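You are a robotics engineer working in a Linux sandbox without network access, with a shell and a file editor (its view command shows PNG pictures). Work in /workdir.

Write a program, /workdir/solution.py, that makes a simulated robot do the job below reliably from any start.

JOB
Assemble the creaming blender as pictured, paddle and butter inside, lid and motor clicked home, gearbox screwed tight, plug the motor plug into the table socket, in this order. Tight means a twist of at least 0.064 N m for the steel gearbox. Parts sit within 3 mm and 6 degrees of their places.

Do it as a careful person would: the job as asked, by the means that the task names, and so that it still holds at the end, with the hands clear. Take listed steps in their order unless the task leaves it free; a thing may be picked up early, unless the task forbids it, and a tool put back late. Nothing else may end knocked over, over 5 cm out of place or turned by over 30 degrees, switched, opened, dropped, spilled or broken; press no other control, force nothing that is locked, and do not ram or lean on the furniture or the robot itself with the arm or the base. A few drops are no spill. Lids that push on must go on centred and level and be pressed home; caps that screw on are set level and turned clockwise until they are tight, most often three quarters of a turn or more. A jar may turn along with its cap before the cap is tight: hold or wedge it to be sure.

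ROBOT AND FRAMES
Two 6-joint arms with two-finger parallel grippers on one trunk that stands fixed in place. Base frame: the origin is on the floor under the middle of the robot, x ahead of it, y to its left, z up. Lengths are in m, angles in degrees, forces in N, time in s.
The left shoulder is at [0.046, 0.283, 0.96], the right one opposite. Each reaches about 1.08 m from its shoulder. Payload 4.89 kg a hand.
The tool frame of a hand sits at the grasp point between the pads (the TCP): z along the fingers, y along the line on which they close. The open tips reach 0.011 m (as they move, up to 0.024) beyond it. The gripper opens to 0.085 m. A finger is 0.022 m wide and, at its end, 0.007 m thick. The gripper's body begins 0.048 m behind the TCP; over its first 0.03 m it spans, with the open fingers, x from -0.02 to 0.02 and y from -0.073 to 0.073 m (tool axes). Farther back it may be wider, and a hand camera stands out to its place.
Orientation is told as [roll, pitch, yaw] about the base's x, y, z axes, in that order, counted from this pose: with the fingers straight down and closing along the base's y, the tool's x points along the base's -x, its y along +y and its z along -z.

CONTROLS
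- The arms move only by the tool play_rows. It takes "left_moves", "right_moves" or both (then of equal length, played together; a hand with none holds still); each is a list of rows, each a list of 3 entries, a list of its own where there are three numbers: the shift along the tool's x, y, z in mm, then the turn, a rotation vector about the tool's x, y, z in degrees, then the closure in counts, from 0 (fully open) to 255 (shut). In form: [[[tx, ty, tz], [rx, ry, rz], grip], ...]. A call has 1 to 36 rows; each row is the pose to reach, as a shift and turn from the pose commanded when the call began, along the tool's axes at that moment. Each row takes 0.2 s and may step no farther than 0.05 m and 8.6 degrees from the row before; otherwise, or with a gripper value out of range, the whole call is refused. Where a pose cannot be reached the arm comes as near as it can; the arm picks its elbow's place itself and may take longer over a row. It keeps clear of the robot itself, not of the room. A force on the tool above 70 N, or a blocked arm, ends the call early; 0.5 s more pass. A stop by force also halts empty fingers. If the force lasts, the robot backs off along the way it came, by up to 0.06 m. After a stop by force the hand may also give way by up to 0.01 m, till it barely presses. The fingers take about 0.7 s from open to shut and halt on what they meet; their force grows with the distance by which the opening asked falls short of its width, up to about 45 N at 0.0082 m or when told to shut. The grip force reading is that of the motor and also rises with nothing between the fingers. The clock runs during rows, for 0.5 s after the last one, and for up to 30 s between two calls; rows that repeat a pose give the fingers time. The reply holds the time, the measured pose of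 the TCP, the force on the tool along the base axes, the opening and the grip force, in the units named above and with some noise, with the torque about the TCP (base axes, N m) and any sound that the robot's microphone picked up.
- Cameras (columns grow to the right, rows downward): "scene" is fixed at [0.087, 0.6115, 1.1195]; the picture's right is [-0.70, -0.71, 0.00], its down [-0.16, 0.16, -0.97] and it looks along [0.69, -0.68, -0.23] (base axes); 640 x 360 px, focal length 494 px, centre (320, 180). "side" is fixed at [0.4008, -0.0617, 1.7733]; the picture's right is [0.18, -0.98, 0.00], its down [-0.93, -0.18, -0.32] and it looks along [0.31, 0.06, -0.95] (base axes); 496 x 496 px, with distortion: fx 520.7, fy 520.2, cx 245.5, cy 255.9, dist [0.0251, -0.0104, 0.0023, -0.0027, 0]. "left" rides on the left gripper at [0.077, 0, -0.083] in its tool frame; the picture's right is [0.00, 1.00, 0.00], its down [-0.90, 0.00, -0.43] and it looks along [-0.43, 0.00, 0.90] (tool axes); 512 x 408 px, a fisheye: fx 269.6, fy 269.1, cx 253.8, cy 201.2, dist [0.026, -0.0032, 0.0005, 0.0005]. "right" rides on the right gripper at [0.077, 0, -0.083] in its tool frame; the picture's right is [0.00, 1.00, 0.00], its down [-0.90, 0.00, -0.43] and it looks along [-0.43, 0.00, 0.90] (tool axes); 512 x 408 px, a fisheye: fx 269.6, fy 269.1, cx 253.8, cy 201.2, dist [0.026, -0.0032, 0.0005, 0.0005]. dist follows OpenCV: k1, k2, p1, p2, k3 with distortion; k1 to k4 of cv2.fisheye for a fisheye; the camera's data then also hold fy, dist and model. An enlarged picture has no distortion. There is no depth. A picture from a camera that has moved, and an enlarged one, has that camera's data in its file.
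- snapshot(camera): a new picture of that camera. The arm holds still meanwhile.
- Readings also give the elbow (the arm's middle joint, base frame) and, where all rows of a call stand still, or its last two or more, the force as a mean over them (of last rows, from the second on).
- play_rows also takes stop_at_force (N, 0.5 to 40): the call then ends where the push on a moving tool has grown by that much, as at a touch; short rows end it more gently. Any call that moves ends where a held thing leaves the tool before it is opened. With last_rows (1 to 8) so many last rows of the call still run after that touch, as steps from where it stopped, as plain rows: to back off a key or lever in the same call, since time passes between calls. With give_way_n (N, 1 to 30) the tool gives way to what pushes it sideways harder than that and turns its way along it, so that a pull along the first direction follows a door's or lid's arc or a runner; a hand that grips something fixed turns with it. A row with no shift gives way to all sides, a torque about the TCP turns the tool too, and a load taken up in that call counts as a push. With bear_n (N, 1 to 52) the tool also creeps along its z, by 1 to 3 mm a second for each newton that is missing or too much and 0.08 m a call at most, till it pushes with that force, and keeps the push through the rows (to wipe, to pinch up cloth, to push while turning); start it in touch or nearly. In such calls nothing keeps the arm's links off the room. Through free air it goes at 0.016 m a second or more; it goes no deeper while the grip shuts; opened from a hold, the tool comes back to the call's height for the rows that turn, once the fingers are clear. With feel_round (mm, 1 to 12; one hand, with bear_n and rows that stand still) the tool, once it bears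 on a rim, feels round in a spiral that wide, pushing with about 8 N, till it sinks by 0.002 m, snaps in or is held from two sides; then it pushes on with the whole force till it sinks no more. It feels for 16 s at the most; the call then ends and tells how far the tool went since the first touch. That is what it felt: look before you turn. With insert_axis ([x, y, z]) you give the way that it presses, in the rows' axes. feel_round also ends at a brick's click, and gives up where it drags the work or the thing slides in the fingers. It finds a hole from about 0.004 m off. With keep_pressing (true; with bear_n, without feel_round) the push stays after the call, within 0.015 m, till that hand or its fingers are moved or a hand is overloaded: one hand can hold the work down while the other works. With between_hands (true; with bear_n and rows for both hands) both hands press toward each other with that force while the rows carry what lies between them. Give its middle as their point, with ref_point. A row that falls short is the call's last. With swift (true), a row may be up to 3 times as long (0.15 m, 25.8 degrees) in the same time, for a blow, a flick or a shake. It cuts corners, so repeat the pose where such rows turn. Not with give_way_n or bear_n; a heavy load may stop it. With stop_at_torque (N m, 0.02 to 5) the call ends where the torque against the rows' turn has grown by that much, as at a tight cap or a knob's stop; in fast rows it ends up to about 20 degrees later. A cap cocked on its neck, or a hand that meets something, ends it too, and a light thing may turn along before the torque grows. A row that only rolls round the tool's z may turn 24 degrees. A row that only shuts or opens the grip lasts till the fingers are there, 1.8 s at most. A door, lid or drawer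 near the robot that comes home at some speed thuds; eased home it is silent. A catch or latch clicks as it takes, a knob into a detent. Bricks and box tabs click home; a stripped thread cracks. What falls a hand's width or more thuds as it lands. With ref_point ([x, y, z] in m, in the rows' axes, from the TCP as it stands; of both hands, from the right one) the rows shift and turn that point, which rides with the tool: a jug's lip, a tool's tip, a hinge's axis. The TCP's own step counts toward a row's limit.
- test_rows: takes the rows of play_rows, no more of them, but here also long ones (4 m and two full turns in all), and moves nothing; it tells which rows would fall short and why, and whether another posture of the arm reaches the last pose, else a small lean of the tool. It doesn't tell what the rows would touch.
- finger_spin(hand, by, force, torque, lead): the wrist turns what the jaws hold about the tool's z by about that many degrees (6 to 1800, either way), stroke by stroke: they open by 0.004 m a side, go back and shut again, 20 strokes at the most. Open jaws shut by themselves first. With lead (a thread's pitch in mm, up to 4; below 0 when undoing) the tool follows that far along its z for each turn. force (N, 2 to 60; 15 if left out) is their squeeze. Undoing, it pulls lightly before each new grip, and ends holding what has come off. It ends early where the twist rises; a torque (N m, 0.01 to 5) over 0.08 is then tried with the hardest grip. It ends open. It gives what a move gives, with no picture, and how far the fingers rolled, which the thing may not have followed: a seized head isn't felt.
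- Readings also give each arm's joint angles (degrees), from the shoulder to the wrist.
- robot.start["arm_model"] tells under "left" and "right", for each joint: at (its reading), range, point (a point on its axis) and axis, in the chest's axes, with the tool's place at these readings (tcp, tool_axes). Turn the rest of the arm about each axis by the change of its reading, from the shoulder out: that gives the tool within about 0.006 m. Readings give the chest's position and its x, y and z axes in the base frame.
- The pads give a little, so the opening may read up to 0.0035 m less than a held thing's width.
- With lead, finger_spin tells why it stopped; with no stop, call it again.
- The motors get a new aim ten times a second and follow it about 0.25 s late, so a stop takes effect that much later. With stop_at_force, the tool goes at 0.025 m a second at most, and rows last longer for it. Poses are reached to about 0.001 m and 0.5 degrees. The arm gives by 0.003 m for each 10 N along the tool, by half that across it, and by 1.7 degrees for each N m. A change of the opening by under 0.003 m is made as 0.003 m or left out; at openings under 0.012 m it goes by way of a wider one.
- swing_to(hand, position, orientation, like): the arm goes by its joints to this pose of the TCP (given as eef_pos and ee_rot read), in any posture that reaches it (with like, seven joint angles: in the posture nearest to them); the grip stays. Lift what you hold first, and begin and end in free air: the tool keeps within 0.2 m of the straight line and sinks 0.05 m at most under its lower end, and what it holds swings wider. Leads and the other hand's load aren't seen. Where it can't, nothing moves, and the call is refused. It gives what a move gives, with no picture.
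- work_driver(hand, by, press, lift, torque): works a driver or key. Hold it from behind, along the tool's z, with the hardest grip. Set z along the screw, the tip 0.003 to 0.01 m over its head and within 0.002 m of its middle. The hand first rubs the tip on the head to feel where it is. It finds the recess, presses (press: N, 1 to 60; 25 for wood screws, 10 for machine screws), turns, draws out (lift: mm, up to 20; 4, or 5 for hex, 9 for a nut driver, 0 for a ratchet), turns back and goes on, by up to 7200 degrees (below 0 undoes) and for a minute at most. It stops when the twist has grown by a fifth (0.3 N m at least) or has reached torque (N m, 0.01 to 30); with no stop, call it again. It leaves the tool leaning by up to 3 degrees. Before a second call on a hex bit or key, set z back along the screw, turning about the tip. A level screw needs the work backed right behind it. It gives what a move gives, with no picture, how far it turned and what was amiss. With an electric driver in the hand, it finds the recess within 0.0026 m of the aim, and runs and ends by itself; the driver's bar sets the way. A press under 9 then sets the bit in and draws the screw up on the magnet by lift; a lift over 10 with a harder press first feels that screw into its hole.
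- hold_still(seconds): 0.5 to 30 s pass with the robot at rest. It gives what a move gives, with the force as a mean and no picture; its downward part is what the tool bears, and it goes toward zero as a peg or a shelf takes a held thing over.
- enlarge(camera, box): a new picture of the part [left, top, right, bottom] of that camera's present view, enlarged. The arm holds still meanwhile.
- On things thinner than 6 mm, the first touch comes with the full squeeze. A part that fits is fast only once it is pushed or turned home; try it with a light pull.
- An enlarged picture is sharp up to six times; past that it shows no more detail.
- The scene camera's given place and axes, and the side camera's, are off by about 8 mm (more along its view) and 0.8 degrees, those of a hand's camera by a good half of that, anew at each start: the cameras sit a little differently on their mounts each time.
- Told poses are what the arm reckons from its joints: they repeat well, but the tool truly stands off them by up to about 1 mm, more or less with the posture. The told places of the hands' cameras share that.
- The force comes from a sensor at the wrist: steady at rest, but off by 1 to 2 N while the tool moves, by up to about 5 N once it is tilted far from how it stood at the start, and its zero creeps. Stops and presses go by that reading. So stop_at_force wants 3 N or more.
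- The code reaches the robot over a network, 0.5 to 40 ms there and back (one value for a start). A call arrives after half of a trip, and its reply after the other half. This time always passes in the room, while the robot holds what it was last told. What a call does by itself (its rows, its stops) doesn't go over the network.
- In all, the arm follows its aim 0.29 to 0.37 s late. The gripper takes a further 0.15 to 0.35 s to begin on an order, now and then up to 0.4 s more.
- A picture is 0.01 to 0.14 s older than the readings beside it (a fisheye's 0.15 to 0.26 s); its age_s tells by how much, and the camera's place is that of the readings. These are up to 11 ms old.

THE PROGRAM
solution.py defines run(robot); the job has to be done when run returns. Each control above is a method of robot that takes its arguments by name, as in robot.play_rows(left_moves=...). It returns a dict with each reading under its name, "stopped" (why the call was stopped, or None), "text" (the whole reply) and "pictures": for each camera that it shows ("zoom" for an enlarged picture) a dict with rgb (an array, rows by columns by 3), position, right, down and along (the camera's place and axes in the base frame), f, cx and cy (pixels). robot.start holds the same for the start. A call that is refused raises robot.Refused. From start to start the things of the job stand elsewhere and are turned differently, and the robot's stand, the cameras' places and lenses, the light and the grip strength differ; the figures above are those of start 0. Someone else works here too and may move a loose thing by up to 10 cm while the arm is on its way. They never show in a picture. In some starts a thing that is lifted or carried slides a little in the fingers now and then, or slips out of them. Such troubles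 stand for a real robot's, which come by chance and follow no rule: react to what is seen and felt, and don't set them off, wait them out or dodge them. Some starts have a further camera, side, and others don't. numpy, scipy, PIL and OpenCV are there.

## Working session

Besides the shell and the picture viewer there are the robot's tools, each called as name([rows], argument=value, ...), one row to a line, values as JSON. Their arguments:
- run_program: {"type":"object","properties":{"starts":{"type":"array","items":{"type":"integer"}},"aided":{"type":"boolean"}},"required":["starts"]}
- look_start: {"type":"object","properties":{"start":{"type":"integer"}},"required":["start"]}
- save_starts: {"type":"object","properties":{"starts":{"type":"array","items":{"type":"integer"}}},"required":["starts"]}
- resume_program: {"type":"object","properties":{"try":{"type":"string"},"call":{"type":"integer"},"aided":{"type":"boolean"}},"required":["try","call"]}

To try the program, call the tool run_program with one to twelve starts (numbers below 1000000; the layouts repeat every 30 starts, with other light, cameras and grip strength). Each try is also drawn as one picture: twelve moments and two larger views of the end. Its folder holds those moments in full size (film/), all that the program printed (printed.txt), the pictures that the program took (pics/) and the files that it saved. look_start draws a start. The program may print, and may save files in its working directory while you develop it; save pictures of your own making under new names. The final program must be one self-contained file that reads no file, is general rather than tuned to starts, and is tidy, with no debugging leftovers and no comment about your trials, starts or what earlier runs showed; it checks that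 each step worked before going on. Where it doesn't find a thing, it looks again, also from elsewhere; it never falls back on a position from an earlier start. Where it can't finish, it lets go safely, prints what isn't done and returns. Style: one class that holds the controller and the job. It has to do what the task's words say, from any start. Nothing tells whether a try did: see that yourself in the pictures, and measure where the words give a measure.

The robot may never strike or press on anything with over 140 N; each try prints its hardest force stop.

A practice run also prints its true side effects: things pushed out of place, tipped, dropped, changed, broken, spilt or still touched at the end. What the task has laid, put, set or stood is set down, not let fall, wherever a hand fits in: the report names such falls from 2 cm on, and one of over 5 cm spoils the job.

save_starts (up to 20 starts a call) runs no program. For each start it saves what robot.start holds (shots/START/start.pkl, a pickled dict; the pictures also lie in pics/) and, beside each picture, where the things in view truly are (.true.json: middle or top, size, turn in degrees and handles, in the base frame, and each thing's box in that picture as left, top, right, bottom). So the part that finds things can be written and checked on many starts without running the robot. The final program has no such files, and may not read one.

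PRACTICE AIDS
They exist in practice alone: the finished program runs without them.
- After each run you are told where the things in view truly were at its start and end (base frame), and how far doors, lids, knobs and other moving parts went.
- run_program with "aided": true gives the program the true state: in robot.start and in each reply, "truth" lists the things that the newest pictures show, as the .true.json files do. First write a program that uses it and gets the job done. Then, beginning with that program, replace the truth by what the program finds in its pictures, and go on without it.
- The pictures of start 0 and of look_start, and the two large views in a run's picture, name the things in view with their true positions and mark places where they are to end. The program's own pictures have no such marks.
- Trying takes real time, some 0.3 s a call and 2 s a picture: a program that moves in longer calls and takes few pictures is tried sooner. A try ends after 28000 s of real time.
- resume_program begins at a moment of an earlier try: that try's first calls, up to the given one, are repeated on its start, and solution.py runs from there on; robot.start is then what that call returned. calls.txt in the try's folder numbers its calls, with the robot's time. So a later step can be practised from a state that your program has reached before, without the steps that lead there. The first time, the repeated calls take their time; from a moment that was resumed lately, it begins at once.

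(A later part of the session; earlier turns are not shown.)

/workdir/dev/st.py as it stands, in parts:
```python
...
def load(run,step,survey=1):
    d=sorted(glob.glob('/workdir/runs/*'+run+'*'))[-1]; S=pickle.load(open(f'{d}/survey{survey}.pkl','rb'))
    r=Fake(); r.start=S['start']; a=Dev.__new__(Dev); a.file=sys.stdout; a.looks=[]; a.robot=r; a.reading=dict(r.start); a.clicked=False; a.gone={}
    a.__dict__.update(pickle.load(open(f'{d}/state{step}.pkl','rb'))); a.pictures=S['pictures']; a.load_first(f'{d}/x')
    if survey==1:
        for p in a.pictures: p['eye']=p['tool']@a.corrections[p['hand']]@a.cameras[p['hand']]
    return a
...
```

run_program(starts=[2043,2044,2045,2046,2047,2048,2049,2050,2051])

```text
start 2043: the program ran to its end; ended at 357 s after 180 calls; force stops 0; side effects: none; picture: runs/066_start2043/film.png
truly, at the start (base frame, m): round creaming tub middle [0.757, -0.006, 0.782], turned 103.0 degrees; creaming paddle middle [0.824, 0.143, 0.786], turned 107.0 degrees; butter cube middle [0.671, 0.264, 0.757], turned -80.0 degrees; butter cube middle [0.676, 0.21, 0.757], turned -89.0 degrees; creaming tub lid middle [0.955, 0.232, 0.757], turned -68.0 degrees; steel gearbox middle [0.625, -0.043, 0.763], turned 136.0 degrees; blender motor middle [0.979, 0.005, 0.765], turned 120.0 degrees; motor plug middle [0.697, -0.18, 0.749], turned -90.0 degrees; table socket middle [0.846, -0.245, 0.784], turned -90.0 degrees; butter plate middle [0.673, 0.237, 0.744], turned -85.0 degrees; brownie middle [0.73, 0.38, 0.752], turned -96.0 degrees
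truly, at the end (base frame, m): round creaming tub middle [0.759, -0.006, 0.782], turned 100.0 degrees; creaming paddle middle [0.759, -0.007, 0.792], turned 96.0 degrees; butter cube middle [0.787, -0.004, 0.759], turned 6.0 degrees; butter cube middle [0.734, -0.009, 0.759], turned 96.0 degrees; creaming tub lid middle [0.759, -0.006, 0.832], turned -91.0 degrees; steel gearbox middle [0.759, -0.006, 0.852], turned -34.0 degrees; blender motor middle [0.759, -0.006, 0.954], turned 152.0 degrees; motor plug middle [0.827, -0.245, 0.784], turned -90.0 degrees; table socket middle [0.846, -0.245, 0.784], turned -90.0 degrees; pink cake box right front ear middle [0.661, 0.551, 0.741], turned to -0.0 degrees (shut 90.0, open 0.0); brownie middle [0.73, 0.38, 0.752], turned -96.0 degrees; pink cake box right inner wall middle [0.733, 0.474, 0.741], turned to 0.0 degrees (shut 90.0, open 0.0); butter plate middle [0.673, 0.237, 0.744], turned -85.0 degrees; pink cake box right wall top middle [0.733, 0.505, 0.741], turned to -0.0 degrees (shut 90.0, open 0.0); pink cake box right outer wall middle [0.733, 0.537, 0.741], turned to -0.0 degrees (shut 90.0, open 0.0)
truly, parts that move: pink cake box right inner wall turns from 90 (shut) to 0 (open) degrees: 0 at the start, 0 to 0 on the way, 0 at the end; pink cake box right wall top turns from 90 (shut) to 0 (open) degrees: -0 at the start, -0 to -0 on the way, -0 at the end; pink cake box right outer wall turns from 90 (shut) to 0 (open) degrees: -0 at the start, -0 to -0 on the way, -0 at the end; pink cake box right front ear turns from 90 (shut) to 0 (open) degrees: -0 at the start, -0 to -0 on the way, -0 at the end; pink cake box right back ear turns from 90 (shut) to 0 (open) degrees: 0 at the start, 0 to 0 on the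 way, 0 at the end; pink cake box right lid wing turns from 90 (shut) to 0 (open) degrees: 0 at the start, 0 to 0 on the way, 0 at the end
The blender is assembled and plugged in.

start 2044: the program ran to its end; ended at 343 s after 175 calls; force stops 0; side effects: none; picture: runs/066_start2044/film.png
truly, at the start (base frame, m): round creaming tub middle [0.791, 0.095, 0.782], turned 179.0 degrees; creaming paddle middle [0.654, -0.031, 0.786], turned 158.0 degrees; butter cube middle [0.7, 0.3, 0.757], turned -85.0 degrees; butter cube middle [0.7, 0.246, 0.757], turned -94.0 degrees; creaming tub lid middle [0.96, 0.231, 0.757], turned -178.0 degrees; steel gearbox middle [0.966, 0.059, 0.763], turned 164.0 degrees; blender motor middle [0.856, -0.055, 0.838], turned -86.0 degrees; motor plug middle [0.647, -0.12, 0.749], turned -86.0 degrees; table socket middle [0.846, -0.195, 0.784], turned -90.0 degrees; butter plate middle [0.7, 0.273, 0.744], turned -90.0 degrees; brownie middle [0.73, 0.43, 0.752], turned -96.0 degrees; pink cake box right inner wall middle [0.733, 0.524, 0.741], turned to 0.0 degrees (shut 90.0, open 0.0); motor cord middle [0.81, -0.172, 0.785]; pink cake box right wall top middle [0.733, 0.555, 0.741], turned to -0.0 degrees (shut 90.0, open 0.0)
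truly, at the end (base frame, m): round creaming tub middle [0.792, 0.094, 0.782], turned 178.0 degrees; creaming paddle middle [0.792, 0.094, 0.792], turned 169.0 degrees; butter cube middle [0.788, 0.068, 0.759], turned -101.0 degrees; butter cube middle [0.797, 0.119, 0.759], turned -11.0 degrees; creaming tub lid middle [0.792, 0.094, 0.832], turned 171.0 degrees; steel gearbox middle [0.792, 0.094, 0.852], turned -17.0 degrees; blender motor middle [0.792, 0.094, 0.954], turned -74.0 degrees; motor plug middle [0.827, -0.195, 0.784], turned -90.0 degrees; table socket middle [0.846, -0.195, 0.784], turned -90.0 degrees; brownie middle [0.73, 0.43, 0.752], turned -96.0 degrees; pink cake box right front ear middle [0.661, 0.601, 0.741], turned to -0.0 degrees (shut 90.0, open 0.0); butter plate middle [0.7, 0.273, 0.744], turned -90.0 degrees; pink cake box right inner wall middle [0.733, 0.524, 0.741], turned to 0.0 degrees (shut 90.0, open 0.0); pink cake box right wall top middle [0.733, 0.555, 0.741], turned to -0.0 degrees (shut 90.0, open 0.0)
truly, parts that move: pink cake box right inner wall turns from 90 (shut) to 0 (open) degrees: 0 at the start, 0 to 0 on the way, 0 at the end; pink cake box right wall top turns from 90 (shut) to 0 (open) degrees: -0 at the start, -0 to -0 on the way, -0 at the end; pink cake box right front ear turns from 90 (shut) to 0 (open) degrees: -0 at the start, -0 to -0 on the way, -0 at the end; pink cake box right outer wall turns from 90 (shut) to 0 (open) degrees: -0 at the start, -0 to -0 on the way, -0 at the end; pink cake box right back ear turns from 90 (shut) to 0 (open) degrees: 0 at the start, 0 to 0 on the way, 0 at the end; pink cake box right lid wing turns from 90 (shut) to 0 (open) degrees: 0 at the start, 0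 to 0 on the way, 0 at the end
The blender is assembled and plugged in.

start 2045: the program ran to its end; ended at 382 s after 192 calls; force stops 0; side effects: none; picture: runs/066_start2045/film.png
truly, at the start (base frame, m): round creaming tub middle [0.925, 0.031, 0.782], turned 84.0 degrees; creaming paddle middle [0.643, -0.031, 0.786], turned 83.0 degrees; butter cube middle [0.72, 0.236, 0.757], turned -80.0 degrees; butter cube middle [0.725, 0.182, 0.757], turned -89.0 degrees; creaming tub lid middle [0.856, 0.231, 0.757], turned -85.0 degrees; steel gearbox middle [0.745, -0.105, 0.763], turned 42.0 degrees; blender motor middle [0.73, 0.07, 0.766], turned 148.0 degrees; motor plug middle [0.662, -0.172, 0.749], turned -96.0 degrees; table socket middle [0.846, -0.245, 0.784], turned -90.0 degrees; brownie middle [0.73, 0.38, 0.752], turned -96.0 degrees; butter plate middle [0.722, 0.209, 0.744], turned -85.0 degrees; pink cake box right inner wall middle [0.733, 0.474, 0.741], turned to 0.0 degrees (shut 90.0, open 0.0); pink cake box right wall top middle [0.733, 0.505, 0.741], turned to -0.0 degrees (shut 90.0, open 0.0); motor cord middle [0.755, -0.168, 0.749]; pink cake box right front ear middle [0.661, 0.551, 0.741], turned to -0.0 degrees (shut 90.0, open 0.0); pink cake box right outer wall middle [0.733, 0.537, 0.741], turned to -0.0 degrees (shut 90.0, open 0.0)
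truly, at the end (base frame, m): round creaming tub middle [0.825, -0.008, 0.782], turned 22.0 degrees; creaming paddle middle [0.825, -0.009, 0.792], turned 118.0 degrees; butter cube middle [0.848, 0.005, 0.759], turned 27.0 degrees; butter cube middle [0.8, -0.021, 0.759], turned 117.0 degrees; creaming tub lid middle [0.825, -0.008, 0.832], turned -107.0 degrees; steel gearbox middle [0.825, -0.008, 0.852], turned -161.0 degrees; blender motor middle [0.825, -0.008, 0.954], turned 172.0 degrees; motor plug middle [0.827, -0.245, 0.784], turned -90.0 degrees; table socket middle [0.846, -0.245, 0.784], turned -90.0 degrees; pink cake box right front ear middle [0.661, 0.551, 0.741], turned to -0.0 degrees (shut 90.0, open 0.0); brownie middle [0.73, 0.38, 0.752], turned -96.0 degrees; pink cake box right inner wall middle [0.733, 0.474, 0.741], turned to 0.0 degrees (shut 90.0, open 0.0); pink cake box right wall top middle [0.733, 0.505, 0.741], turned to -0.0 degrees (shut 90.0, open 0.0); pink cake box right outer wall middle [0.733, 0.537, 0.741], turned to -0.0 degrees (shut 90.0, open 0.0)
truly, parts that move: pink cake box right inner wall turns from 90 (shut) to 0 (open) degrees: 0 at the start, 0 to 0 on the way, 0 at the end; pink cake box right wall top turns from 90 (shut) to 0 (open) degrees: -0 at the start, -0 to -0 on the way, -0 at the end; pink cake box right front ear turns from 90 (shut) to 0 (open) degrees: -0 at the start, -0 to -0 on the way, -0 at the end; pink cake box right outer wall turns from 90 (shut) to 0 (open) degrees: -0 at the start, -0 to -0 on the way, -0 at the end; pink cake box right back ear turns from 90 (shut) to 0 (open) degrees: 0 at the start, 0 to 0 on the way, 0 at the end; pink cake box right lid wing turns from 90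 (shut) to 0 (open) degrees: 0 at the start, 0 to 0 on the way, 0 at the end
The blender is assembled and plugged in.

start 2046: the program ran to its end; ended at 358 s after 178 calls; force stops 0; side effects: none; picture: runs/066_start2046/film.png
truly, at the start (base frame, m): round creaming tub middle [0.827, 0.026, 0.782], turned -90.0 degrees; creaming paddle middle [0.632, 0.189, 0.786], turned -59.0 degrees; butter cube middle [0.809, 0.283, 0.757], turned -120.0 degrees; butter cube middle [0.778, 0.239, 0.757], turned -129.0 degrees; creaming tub lid middle [0.962, 0.203, 0.757], turned -93.0 degrees; steel gearbox middle [0.998, 0.006, 0.763], turned 100.0 degrees; blender motor middle [0.642, -0.105, 0.766], turned 108.0 degrees; motor plug middle [0.688, -0.226, 0.749], turned -90.0 degrees; table socket middle [0.846, -0.245, 0.784], turned -90.0 degrees; motor cord middle [0.751, -0.194, 0.747]
truly, at the end (base frame, m): round creaming tub middle [0.827, 0.026, 0.782], turned -89.0 degrees; creaming paddle middle [0.827, 0.026, 0.792], turned -69.0 degrees; butter cube middle [0.801, 0.017, 0.759], turned 110.0 degrees; butter cube middle [0.853, 0.036, 0.759], turned -159.0 degrees; creaming tub lid middle [0.827, 0.026, 0.832], turned -102.0 degrees; steel gearbox middle [0.827, 0.026, 0.852], turned -59.0 degrees; blender motor middle [0.827, 0.026, 0.954], turned 161.0 degrees; motor plug middle [0.827, -0.245, 0.784], turned -89.0 degrees; table socket middle [0.846, -0.245, 0.784], turned -90.0 degrees; pink cake box right front ear middle [0.661, 0.551, 0.741], turned to -0.0 degrees (shut 90.0, open 0.0); brownie middle [0.73, 0.38, 0.752], turned -96.0 degrees; pink cake box right inner wall middle [0.733, 0.474, 0.741],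 turned to 0.0 degrees (shut 90.0, open 0.0); pink cake box right wall top middle [0.733, 0.505, 0.741], turned to -0.0 degrees (shut 90.0, open 0.0); pink cake box right outer wall middle [0.733, 0.537, 0.741], turned to -0.0 degrees (shut 90.0, open 0.0)
truly, parts that move: pink cake box right inner wall turns from 90 (shut) to 0 (open) degrees: 0 at the start, 0 to 0 on the way, 0 at the end; pink cake box right wall top turns from 90 (shut) to 0 (open) degrees: -0 at the start, -0 to -0 on the way, -0 at the end; pink cake box right outer wall turns from 90 (shut) to 0 (open) degrees: -0 at the start, -0 to -0 on the way, -0 at the end; pink cake box right front ear turns from 90 (shut) to 0 (open) degrees: -0 at the start, -0 to -0 on the way, -0 at the end; pink cake box right back ear turns from 90 (shut) to 0 (open) degrees: 0 at the start, 0 to 0 on the way, 0 at the end; pink cake box right lid wing turns from 90 (shut) to 0 (open) degrees: 0 at the start, 0 to 0 on the way, 0 at the end
The blender is assembled and plugged in.

start 2047: the program ran to its end; ended at 372 s after 177 calls; force stops 0; side effects: none; picture: runs/066_start2047/film.png
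truly, at the start (base frame, m): round creaming tub middle [0.81, 0.02, 0.782], turned -90.0 degrees; creaming paddle middle [0.815, 0.241, 0.786], turned 100.0 degrees; butter cube middle [0.713, 0.237, 0.757], turned -64.0 degrees; butter cube middle [0.733, 0.186, 0.757], turned -73.0 degrees; creaming tub lid middle [0.926, 0.223, 0.757], turned -86.0 degrees; steel gearbox middle [0.936, 0.065, 0.763], turned 146.0 degrees; blender motor middle [0.683, 0.018, 0.765], turned 40.0 degrees; motor plug middle [0.697, -0.18, 0.749], turned -90.0 degrees; table socket middle [0.846, -0.245, 0.784], turned -90.0 degrees; brownie middle [0.73, 0.38, 0.752], turned -96.0 degrees; pink cake box right inner wall middle [0.733, 0.474, 0.741], turned to 0.0 degrees (shut 90.0, open 0.0); butter plate middle [0.723, 0.211, 0.744], turned -69.0 degrees; pink cake box right wall top middle [0.733, 0.505, 0.741], turned to -0.0 degrees (shut 90.0, open 0.0); pink cake box right outer wall middle [0.733, 0.537, 0.741], turned to -0.0 degrees (shut 90.0, open 0.0); pink cake box right front ear middle [0.661, 0.551, 0.741], turned to -0.0 degrees (shut 90.0, open 0.0); pink cake box right back ear middle [0.804, 0.551, 0.741], turned to 0.0 degrees (shut 90.0, open 0.0)
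truly, at the end (base frame, m): round creaming tub middle [0.809, 0.022, 0.782], turned -96.0 degrees; creaming paddle middle [0.808, 0.022, 0.792], turned 75.0 degrees; butter cube middle [0.833, 0.014, 0.759], turned -14.0 degrees; butter cube middle [0.784, 0.029, 0.759], turned 75.0 degrees; creaming tub lid middle [0.809, 0.022, 0.832], turned -102.0 degrees; steel gearbox middle [0.809, 0.022, 0.852], turned 10.0 degrees; blender motor middle [0.809, 0.022, 0.954], turned 128.0 degrees; motor plug middle [0.827, -0.245, 0.784], turned -91.0 degrees; table socket middle [0.846, -0.245, 0.784], turned -90.0 degrees; pink cake box right front ear middle [0.661, 0.551, 0.741], turned to -0.0 degrees (shut 90.0, open 0.0); brownie middle [0.73, 0.38, 0.752], turned -96.0 degrees; pink cake box right inner wall middle [0.733, 0.474, 0.741], turned to 0.0 degrees (shut 90.0, open 0.0); pink cake box right wall top middle [0.733, 0.505, 0.741], turned to -0.0 degrees (shut 90.0, open 0.0); pink cake box right outer wall middle [0.733, 0.537, 0.741], turned to -0.0 degrees (shut 90.0, open 0.0)
truly, parts that move: pink cake box right inner wall turns from 90 (shut) to 0 (open) degrees: 0 at the start, 0 to 0 on the way, 0 at the end; pink cake box right wall top turns from 90 (shut) to 0 (open) degrees: -0 at the start, -0 to -0 on the way, -0 at the end; pink cake box right outer wall turns from 90 (shut) to 0 (open) degrees: -0 at the start, -0 to -0 on the way, -0 at the end; pink cake box right front ear turns from 90 (shut) to 0 (open) degrees: -0 at the start, -0 to -0 on the way, -0 at the end; pink cake box right back ear turns from 90 (shut) to 0 (open) degrees: 0 at the start, 0 to 0 on the way, 0 at the end; pink cake box right lid wing turns from 90 (shut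) to 0 (open) degrees: 0 at the start, 0 to 0 on the way, 0 at the end
The blender is assembled and plugged in.

start 2048: the program ran to its end; ended at 401 s after 204 calls; force stops 0; side effects: none; picture: runs/066_start2048/film.png
truly, at the start (base frame, m): round creaming tub middle [0.881, 0.01, 0.782], turned 10.0 degrees; creaming paddle middle [0.776, 0.263, 0.786], turned -57.0 degrees; butter cube middle [0.663, 0.235, 0.757], turned -75.0 degrees; butter cube middle [0.673, 0.182, 0.757], turned -84.0 degrees; creaming tub lid middle [0.923, 0.225, 0.757], turned 159.0 degrees; steel gearbox middle [0.686, -0.106, 0.763], turned 86.0 degrees; blender motor middle [0.711, 0.089, 0.766], turned 55.0 degrees; motor plug middle [0.697, -0.18, 0.749], turned -90.0 degrees; table socket middle [0.846, -0.245, 0.784], turned -90.0 degrees; butter plate middle [0.668, 0.209, 0.744], turned -80.0 degrees; brownie middle [0.73, 0.38, 0.752], turned -96.0 degrees
truly, at the end (base frame, m): round creaming tub middle [0.859, 0.088, 0.782], turned 20.0 degrees; creaming paddle middle [0.859, 0.088, 0.792], turned -71.0 degrees; butter cube middle [0.885, 0.097, 0.759], turned 19.0 degrees; butter cube middle [0.832, 0.078, 0.759], turned -162.0 degrees; creaming tub lid middle [0.859, 0.088, 0.832], turned 146.0 degrees; steel gearbox middle [0.859, 0.088, 0.852], turned -106.0 degrees; blender motor middle [0.859, 0.088, 0.954], turned -155.0 degrees; motor plug middle [0.827, -0.245, 0.784], turned -91.0 degrees; table socket middle [0.846, -0.245, 0.784], turned -90.0 degrees; pink cake box right front ear middle [0.661, 0.551, 0.741], turned to -0.0 degrees (shut 90.0, open 0.0); brownie middle [0.73, 0.38, 0.752], turned -96.0 degrees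; pink cake box right inner wall middle [0.733, 0.474, 0.741], turned to 0.0 degrees (shut 90.0, open 0.0); pink cake box right wall top middle [0.733, 0.505, 0.741], turned to -0.0 degrees (shut 90.0, open 0.0); pink cake box right outer wall middle [0.733, 0.537, 0.741], turned to -0.0 degrees (shut 90.0, open 0.0); butter plate middle [0.668, 0.209, 0.744], turned -80.0 degrees
truly, parts that move: pink cake box right inner wall turns from 90 (shut) to 0 (open) degrees: 0 at the start, 0 to 0 on the way, 0 at the end; pink cake box right wall top turns from 90 (shut) to 0 (open) degrees: -0 at the start, -0 to -0 on the way, -0 at the end; pink cake box right outer wall turns from 90 (shut) to 0 (open) degrees: -0 at the start, -0 to -0 on the way, -0 at the end; pink cake box right back ear turns from 90 (shut) to 0 (open) degrees: 0 at the start, 0 to 0 on the way, 0 at the end; pink cake box right front ear turns from 90 (shut) to 0 (open) degrees: -0 at the start, -0 to -0 on the way, -0 at the end; pink cake box right lid wing turns from 90 (shut) to 0 (open) degrees: 0 at the start, 0 to 0 on the way, 0 at the end
The blender is assembled and plugged in.

start 2049: the program ran to its end; ended at 360 s after 181 calls; force stops 0; side effects: none; picture: runs/066_start2049/film.png
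truly, at the start (base frame, m): round creaming tub middle [0.79, 0.077, 0.782], turned -90.0 degrees; creaming paddle middle [0.939, 0.069, 0.786], turned -106.0 degrees; butter cube middle [0.666, 0.146, 0.757], turned -89.0 degrees; butter cube middle [0.662, 0.093, 0.757], turned -98.0 degrees; creaming tub lid middle [0.925, 0.242, 0.757], turned -93.0 degrees; steel gearbox middle [0.805, -0.085, 0.763], turned -107.0 degrees; blender motor middle [0.678, -0.126, 0.766], turned -37.0 degrees; motor plug middle [0.705, -0.277, 0.749], turned -88.0 degrees; table socket middle [0.846, -0.245, 0.784], turned -90.0 degrees; motor cord middle [0.752, -0.271, 0.751]; butter plate middle [0.664, 0.119, 0.744], turned -94.0 degrees; brownie middle [0.73, 0.38, 0.752], turned -96.0 degrees; pink cake box right inner wall middle [0.733, 0.474, 0.741], turned to 0.0 degrees (shut 90.0, open 0.0); pink cake box right wall top middle [0.733, 0.505, 0.741], turned to -0.0 degrees (shut 90.0, open 0.0)
truly, at the end (base frame, m): round creaming tub middle [0.791, 0.076, 0.782], turned -93.0 degrees; creaming paddle middle [0.792, 0.076, 0.792], turned -112.0 degrees; butter cube middle [0.768, 0.087, 0.759], turned 68.0 degrees; butter cube middle [0.818, 0.065, 0.759], turned -23.0 degrees; creaming tub lid middle [0.791, 0.076, 0.832], turned -107.0 degrees; steel gearbox middle [0.791, 0.076, 0.852], turned 89.0 degrees; blender motor middle [0.791, 0.076, 0.954], turned -153.0 degrees; motor plug middle [0.827, -0.245, 0.784], turned -90.0 degrees; table socket middle [0.846, -0.245, 0.784], turned -90.0 degrees; pink cake box right front ear middle [0.661, 0.551, 0.741], turned to -0.0 degrees (shut 90.0, open 0.0); brownie middle [0.73, 0.38, 0.752], turned -96.0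 degrees; pink cake box right inner wall middle [0.733, 0.474, 0.741], turned to 0.0 degrees (shut 90.0, open 0.0); pink cake box right wall top middle [0.733, 0.505, 0.741], turned to -0.0 degrees (shut 90.0, open 0.0); pink cake box right outer wall middle [0.733, 0.537, 0.741], turned to -0.0 degrees (shut 90.0, open 0.0)
truly, parts that move: pink cake box right inner wall turns from 90 (shut) to 0 (open) degrees: 0 at the start, 0 to 0 on the way, 0 at the end; pink cake box right wall top turns from 90 (shut) to 0 (open) degrees: -0 at the start, -0 to -0 on the way, -0 at the end; pink cake box right outer wall turns from 90 (shut) to 0 (open) degrees: -0 at the start, -0 to -0 on the way, -0 at the end; pink cake box right front ear turns from 90 (shut) to 0 (open) degrees: -0 at the start, -0 to -0 on the way, -0 at the end; pink cake box right lid wing turns from 90 (shut) to 0 (open) degrees: 0 at the start, 0 to 0 on the way, 0 at the end; pink cake box right back ear turns from 90 (shut) to 0 (open) degrees: 0 at the start, 0 to 0 on the way, 0 at the end
The blender is assembled and plugged in.

start 2050: the program ran to its end; ended at 399 s after 194 calls; force stops 0; side effects: none; picture: runs/066_start2050/film.png
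truly, at the start (base frame, m): round creaming tub middle [1.009, 0.142, 0.782], turned 89.0 degrees; creaming paddle middle [0.845, 0.352, 0.786], turned -69.0 degrees; butter cube middle [0.735, 0.358, 0.757], turned -94.0 degrees; butter cube middle [0.727, 0.304, 0.757], turned -103.0 degrees; creaming tub lid middle [0.974, 0.391, 0.757], turned 71.0 degrees; steel gearbox middle [0.848, 0.249, 0.763], turned -10.0 degrees; blender motor middle [0.778, 0.082, 0.765], turned 137.0 degrees; motor plug middle [0.757, -0.12, 0.749], turned -99.0 degrees; table socket middle [0.896, -0.145, 0.784], turned -90.0 degrees; butter plate middle [0.731, 0.331, 0.744], turned -99.0 degrees; brownie middle [0.78, 0.48, 0.752], turned -96.0 degrees; pink cake box right inner wall middle [0.783, 0.574, 0.741], turned to 0.0 degrees (shut 90.0, open 0.0); pink cake box right wall top middle [0.783, 0.605, 0.741], turned to -0.0 degrees (shut 90.0, open 0.0); pink cake box right front ear middle [0.711, 0.651, 0.741], turned to -0.0 degrees (shut 90.0, open 0.0); pink cake box right outer wall middle [0.783, 0.637, 0.741], turned to -0.0 degrees (shut 90.0, open 0.0); motor cord middle [0.802, -0.12, 0.75]
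truly, at the end (base frame, m): round creaming tub middle [0.715, 0.185, 0.782], turned 84.0 degrees; creaming paddle middle [0.715, 0.185, 0.792], turned -82.0 degrees; butter cube middle [0.69, 0.182, 0.759], turned 98.0 degrees; butter cube middle [0.743, 0.188, 0.759], turned 8.0 degrees; creaming tub lid middle [0.715, 0.185, 0.832], turned 48.0 degrees; steel gearbox middle [0.715, 0.185, 0.852], turned -168.0 degrees; blender motor middle [0.715, 0.185, 0.954], turned -169.0 degrees; motor plug middle [0.877, -0.145, 0.784], turned -90.0 degrees; table socket middle [0.896, -0.145, 0.784], turned -90.0 degrees; butter plate middle [0.731, 0.331, 0.744], turned -99.0 degrees
truly, parts that move: pink cake box right inner wall turns from 90 (shut) to 0 (open) degrees: 0 at the start, 0 to 0 on the way, 0 at the end; pink cake box right wall top turns from 90 (shut) to 0 (open) degrees: -0 at the start, -0 to -0 on the way, -0 at the end; pink cake box right front ear turns from 90 (shut) to 0 (open) degrees: -0 at the start, -0 to -0 on the way, -0 at the end; pink cake box right outer wall turns from 90 (shut) to 0 (open) degrees: -0 at the start, -0 to -0 on the way, -0 at the end; pink cake box right back ear turns from 90 (shut) to 0 (open) degrees: 0 at the start, 0 to 0 on the way, 0 at the end; pink cake box right lid wing turns from 90 (shut) to 0 (open) degrees: 0 at the start, 0 to 0 on the way, 0 at the end
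The blender is assembled and plugged in.

start 2051: the program ran to its end; ended at 346 s after 177 calls; force stops 0; side effects: none; picture: runs/066_start2051/film.png
truly, at the start (base frame, m): round creaming tub middle [0.836, 0.123, 0.782], turned -180.0 degrees; creaming paddle middle [0.89, 0.44, 0.786], turned -178.0 degrees; butter cube middle [0.707, 0.245, 0.757], turned -85.0 degrees; butter cube middle [0.707, 0.191, 0.757], turned -94.0 degrees; creaming tub lid middle [0.939, 0.272, 0.757], turned -88.0 degrees; steel gearbox middle [0.719, 0.102, 0.763], turned -50.0 degrees; blender motor middle [0.936, -0.048, 0.838], turned -83.0 degrees; motor plug middle [0.731, -0.123, 0.749], turned -83.0 degrees; table socket middle [0.846, -0.145, 0.784], turned -90.0 degrees; butter plate middle [0.707, 0.218, 0.744], turned -90.0 degrees; motor cord middle [0.881, -0.165, 0.792]; brownie middle [0.73, 0.48, 0.752], turned -96.0 degrees
truly, at the end (base frame, m): round creaming tub middle [0.835, 0.123, 0.782], turned 177.0 degrees; creaming paddle middle [0.835, 0.123, 0.792], turned 157.0 degrees; butter cube middle [0.825, 0.098, 0.759], turned -112.0 degrees; butter cube middle [0.845, 0.147, 0.759], turned 67.0 degrees; creaming tub lid middle [0.835, 0.123, 0.832], turned -93.0 degrees; steel gearbox middle [0.835, 0.123, 0.852], turned 116.0 degrees; blender motor middle [0.835, 0.123, 0.954], turned -81.0 degrees; motor plug middle [0.827, -0.145, 0.784], turned -89.0 degrees; table socket middle [0.846, -0.145, 0.784], turned -90.0 degrees; brownie middle [0.73, 0.48, 0.752], turned -96.0 degrees
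truly, parts that move: pink cake box right inner wall turns from 90 (shut) to 0 (open) degrees: 0 at the start, 0 to 0 on the way, 0 at the end; pink cake box right lid wing turns from 90 (shut) to 0 (open) degrees: 0 at the start, 0 to 0 on the way, 0 at the end; pink cake box right wall top turns from 90 (shut) to 0 (open) degrees: -0 at the start, -0 to -0 on the way, -0 at the end; pink cake box right back ear turns from 90 (shut) to 0 (open) degrees: 0 at the start, 0 to 0 on the way, 0 at the end; pink cake box right outer wall turns from 90 (shut) to 0 (open) degrees: -0 at the start, -0 to -0 on the way, -0 at the end; pink cake box right front ear turns from 90 (shut) to 0 (open) degrees: -0 at the start, -0 to -0 on the way, -0 at the end
The blender is assembled and plugged in.
```

View /workdir/runs/066_start2050/film.png

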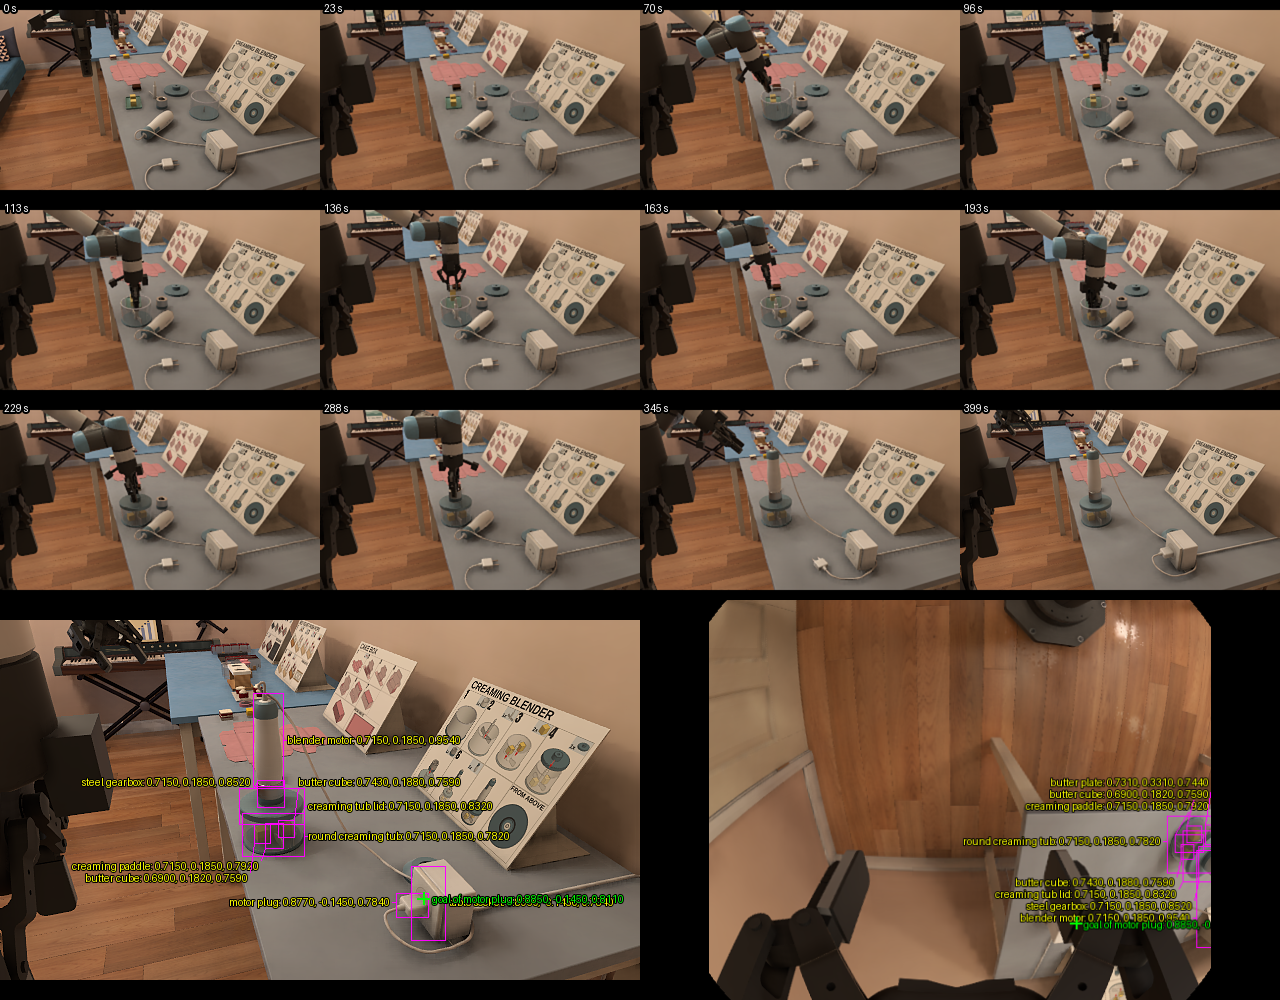

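```bash
cd /workdir; for d in runs/06[3-6]_start20{2[2-9],3?,4?,5?}; do [ -d $d ] || continue; echo "$d calls=$(wc -l < $d/calls.txt) printed=[$(tr '\n' '|' < $d/printed.txt)] left_tool=$(grep -ci 'left the\|leaves the\|slipped\|thud' $d/calls.txt)"; done; ls runs/066_start2048; head -5 runs/066_start2048/calls.txt | cut -c1-220; cmp solution.py dev/final_d.py && echo same
```

```text
runs/064_start2022 calls=215 printed=[Could not click the motor in: the motor slipped out of the fingers.|The blender is assembled and plugged in.|] left_tool=0
runs/064_start2023 calls=200 printed=[The blender is assembled and plugged in.|] left_tool=0
runs/064_start2024 calls=199 printed=[The blender is assembled and plugged in.|] left_tool=0
runs/064_start2025 calls=187 printed=[The blender is assembled and plugged in.|] left_tool=0
runs/064_start2026 calls=176 printed=[The blender is assembled and plugged in.|] left_tool=0
runs/064_start2027 calls=253 printed=[Could not click the lid on: the fingers did not close well on the lid.|Could not set the gearbox on: the gearbox slipped out of the fingers.|The blender is assembled and plugged in.|] left_tool=0
runs/064_start2028 calls=186 printed=[The blender is assembled and plugged in.|] left_tool=0
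runs/064_start2029 calls=173 printed=[The blender is assembled and plugged in.|] left_tool=0
runs/064_start2030 calls=207 printed=[The blender is assembled and plugged in.|] left_tool=0
runs/064_start2031 calls=229 printed=[The blender is assembled and plugged in.|] left_tool=0
runs/064_start2032 calls=188 printed=[The blender is assembled and plugged in.|] left_tool=0
runs/064_start2033 calls=186 printed=[The blender is assembled and plugged in.|] left_tool=0
runs/065_start2034 calls=172 printed=[The blender is assembled and plugged in.|] left_tool=0
runs/065_start2035 calls=191 printed=[The blender is assembled and plugged in.|] left_tool=0
runs/065_start2036 calls=181 printed=[The blender is assembled and plugged in.|] left_tool=0
runs/065_start2037 calls=189 printed=[The blender is assembled and plugged in.|] left_tool=0
runs/065_start2038 calls=199 printed=[The blender is assembled and plugged in.|] left_tool=0
runs/065_start2039 calls=181 printed=[The blender is assembled and plugged in.|] left_tool=0
runs/065_start2040 calls=202 printed=[Could not click the motor in: the motor slipped out of the fingers.|The blender is assembled and plugged in.|] left_tool=0
runs/065_start2041 calls=173 printed=[The blender is assembled and plugged in.|] left_tool=0
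runs/065_start2042 calls=183 printed=[The blender is assembled and plugged in.|] left_tool=0
runs/066_start2043 calls=180 printed=[The blender is assembled and plugged in.|] left_tool=0
runs/066_start2044 calls=175 printed=[The blender is assembled and plugged in.|] left_tool=0
runs/066_start2045 calls=192 printed=[The blender is assembled and plugged in.|] left_tool=0
runs/066_start2046 calls=178 printed=[The blender is assembled and plugged in.|] left_tool=0
runs/066_start2047 calls=177 printed=[The blender is assembled and plugged in.|] left_tool=0
runs/066_start2048 calls=204 printed=[The blender is assembled and plugged in.|] left_tool=0
runs/066_start2049 calls=181 printed=[The blender is assembled and plugged in.|] left_tool=0
runs/066_start2050 calls=194 printed=[The blender is assembled and plugged in.|] left_tool=0
runs/066_start2051 calls=177 printed=[The blender is assembled and plugged in.|] left_tool=0
calls.txt
film
film.png
pics
printed.txt
solution.py
1 2.0 s play_rows
2 2.1 s snapshot
3 2.1 s snapshot
4 3.9 s play_rows
5 4.0 s snapshot
same
```

```bash
cd /workdir; echo ---; f=$(ls shots/*/pics/*scene*.true.json | head -1); echo $f; python - <<E
import json
d=json.load(open("$f"))
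it=d if isinstance(d,list) else d.get('things',d)
for t in it:
    s=json.dumps(t)
    if 'plug' in s or 'socket' in s: print(s[:900])
E
ls runs/066_start2050/film runs/066_start2050/pics | head -80
```

```text
---
shots/0/pics/000_scene.true.json
{"name": "motor plug", "centre": [0.711, -0.225, 0.749], "size": [0.036, 0.018, 0.053], "yaw": -82.0, "tilt": 90, "foot_top_z": [0.74, 0.758], "box": [382, 229, 405, 235]}
{"name": "table socket", "centre": [0.846, -0.245, 0.784], "size": [0.084, 0.084, 0.022], "yaw": -90.0, "tilt": 90, "foot_top_z": [0.742, 0.826], "box": [340, 185, 366, 226]}
runs/066_start2050/film:
00_0s.png
01_23s.png
02_70s.png
03_96s.png
04_113s.png
05_136s.png
06_163s.png
07_193s.png
08_229s.png
09_288s.png
10_345s.png
11_399s.png

runs/066_start2050/pics:
000_left.json
000_left.png
000_right.json
000_right.png
000_scene.json
000_scene.png
000_side.json
000_side.png
002_left.json
002_left.png
003_right.json
003_right.png
005_left.json
005_left.png
006_right.json
006_right.png
009_left.json
009_left.png
010_right.json
010_right.png
012_left.json
012_left.png
013_right.json
013_right.png
016_left.json
016_left.png
017_right.json
017_right.png
019_left.json
019_left.png
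020_right.json
020_right.png
025_zoom.json
025_zoom.png
033_zoom.json
033_zoom.png
042_zoom.json
042_zoom.png
050_zoom.json
050_zoom.png
052_zoom.json
052_zoom.png
054_zoom.json
054_zoom.png
057_zoom.json
057_zoom.png
066_zoom.json
066_zoom.png
068_zoom.json
068_zoom.png
071_zoom.json
071_zoom.png
082_zoom.json
082_zoom.png
085_zoom.json
085_zoom.png
087_zoom.json
087_zoom.png
095_zoom.json
095_zoom.png
098_zoom.json
098_zoom.png
106_zoom.json
106_zoom.png
109_zoom.json
```

```bash
cd /workdir; python - <<E
from PIL import Image
a=Image.open('runs/066_start2050/film/00_0s.png').convert('RGB'); b=Image.open('runs/066_start2050/film/11_399s.png').convert('RGB')
print(a.size)
s=a.size[0]/640
box=[int(v*s) for v in (370,220,510,350)]
o=Image.new('RGB',(1120,520))
o.paste(a.crop(box).resize((560,520),Image.LANCZOS),(0,0)); o.paste(b.crop(box).resize((560,520),Image.LANCZOS),(560,0))
o.save('dev/socket_before_after.png')
E
ls runs/066_start2050/pics/*.png | tail -6; tail -16 runs/066_start2050/calls.txt
```

```text
(640, 400)
runs/066_start2050/pics/206_zoom.png
runs/066_start2050/pics/213_zoom.png
runs/066_start2050/pics/215_zoom.png
runs/066_start2050/pics/217_zoom.png
runs/066_start2050/pics/225_zoom.png
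runs/066_start2050/pics/228_zoom.png
179 376.0 s play_rows
180 376.0 s enlarge
181 377.6 s play_rows
182 377.6 s enlarge
183 380.3 s play_rows
184 380.3 s enlarge
185 381.7 s play_rows
186 384.3 s play_rows
187 387.0 s play_rows
188 389.1 s play_rows
189 390.8 s play_rows
190 392.2 s play_rows
191 392.2 s enlarge
192 396.2 s play_rows
193 399.1 s play_rows
194 399.1 s enlarge
```

View /workdir/dev/socket_before_after.png

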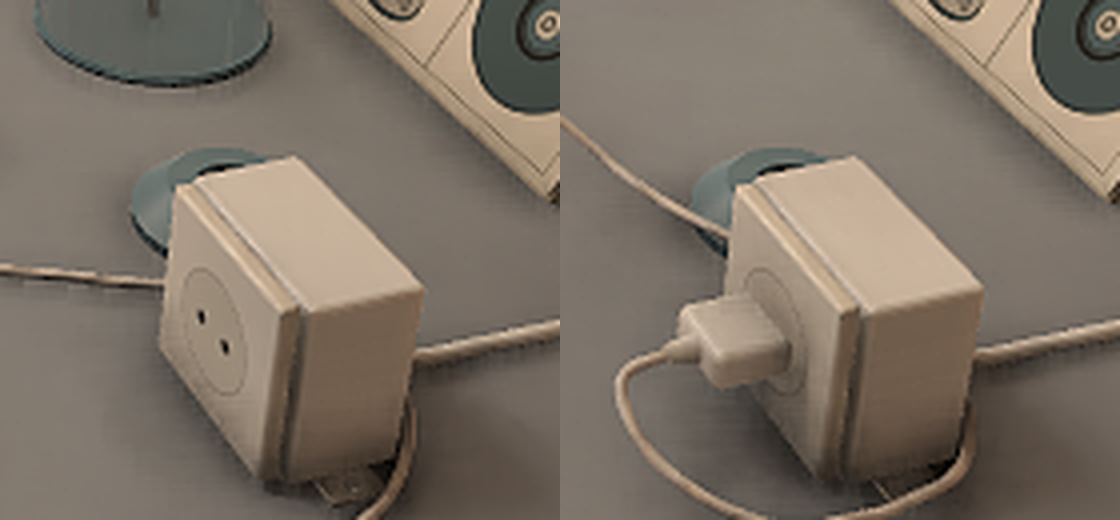

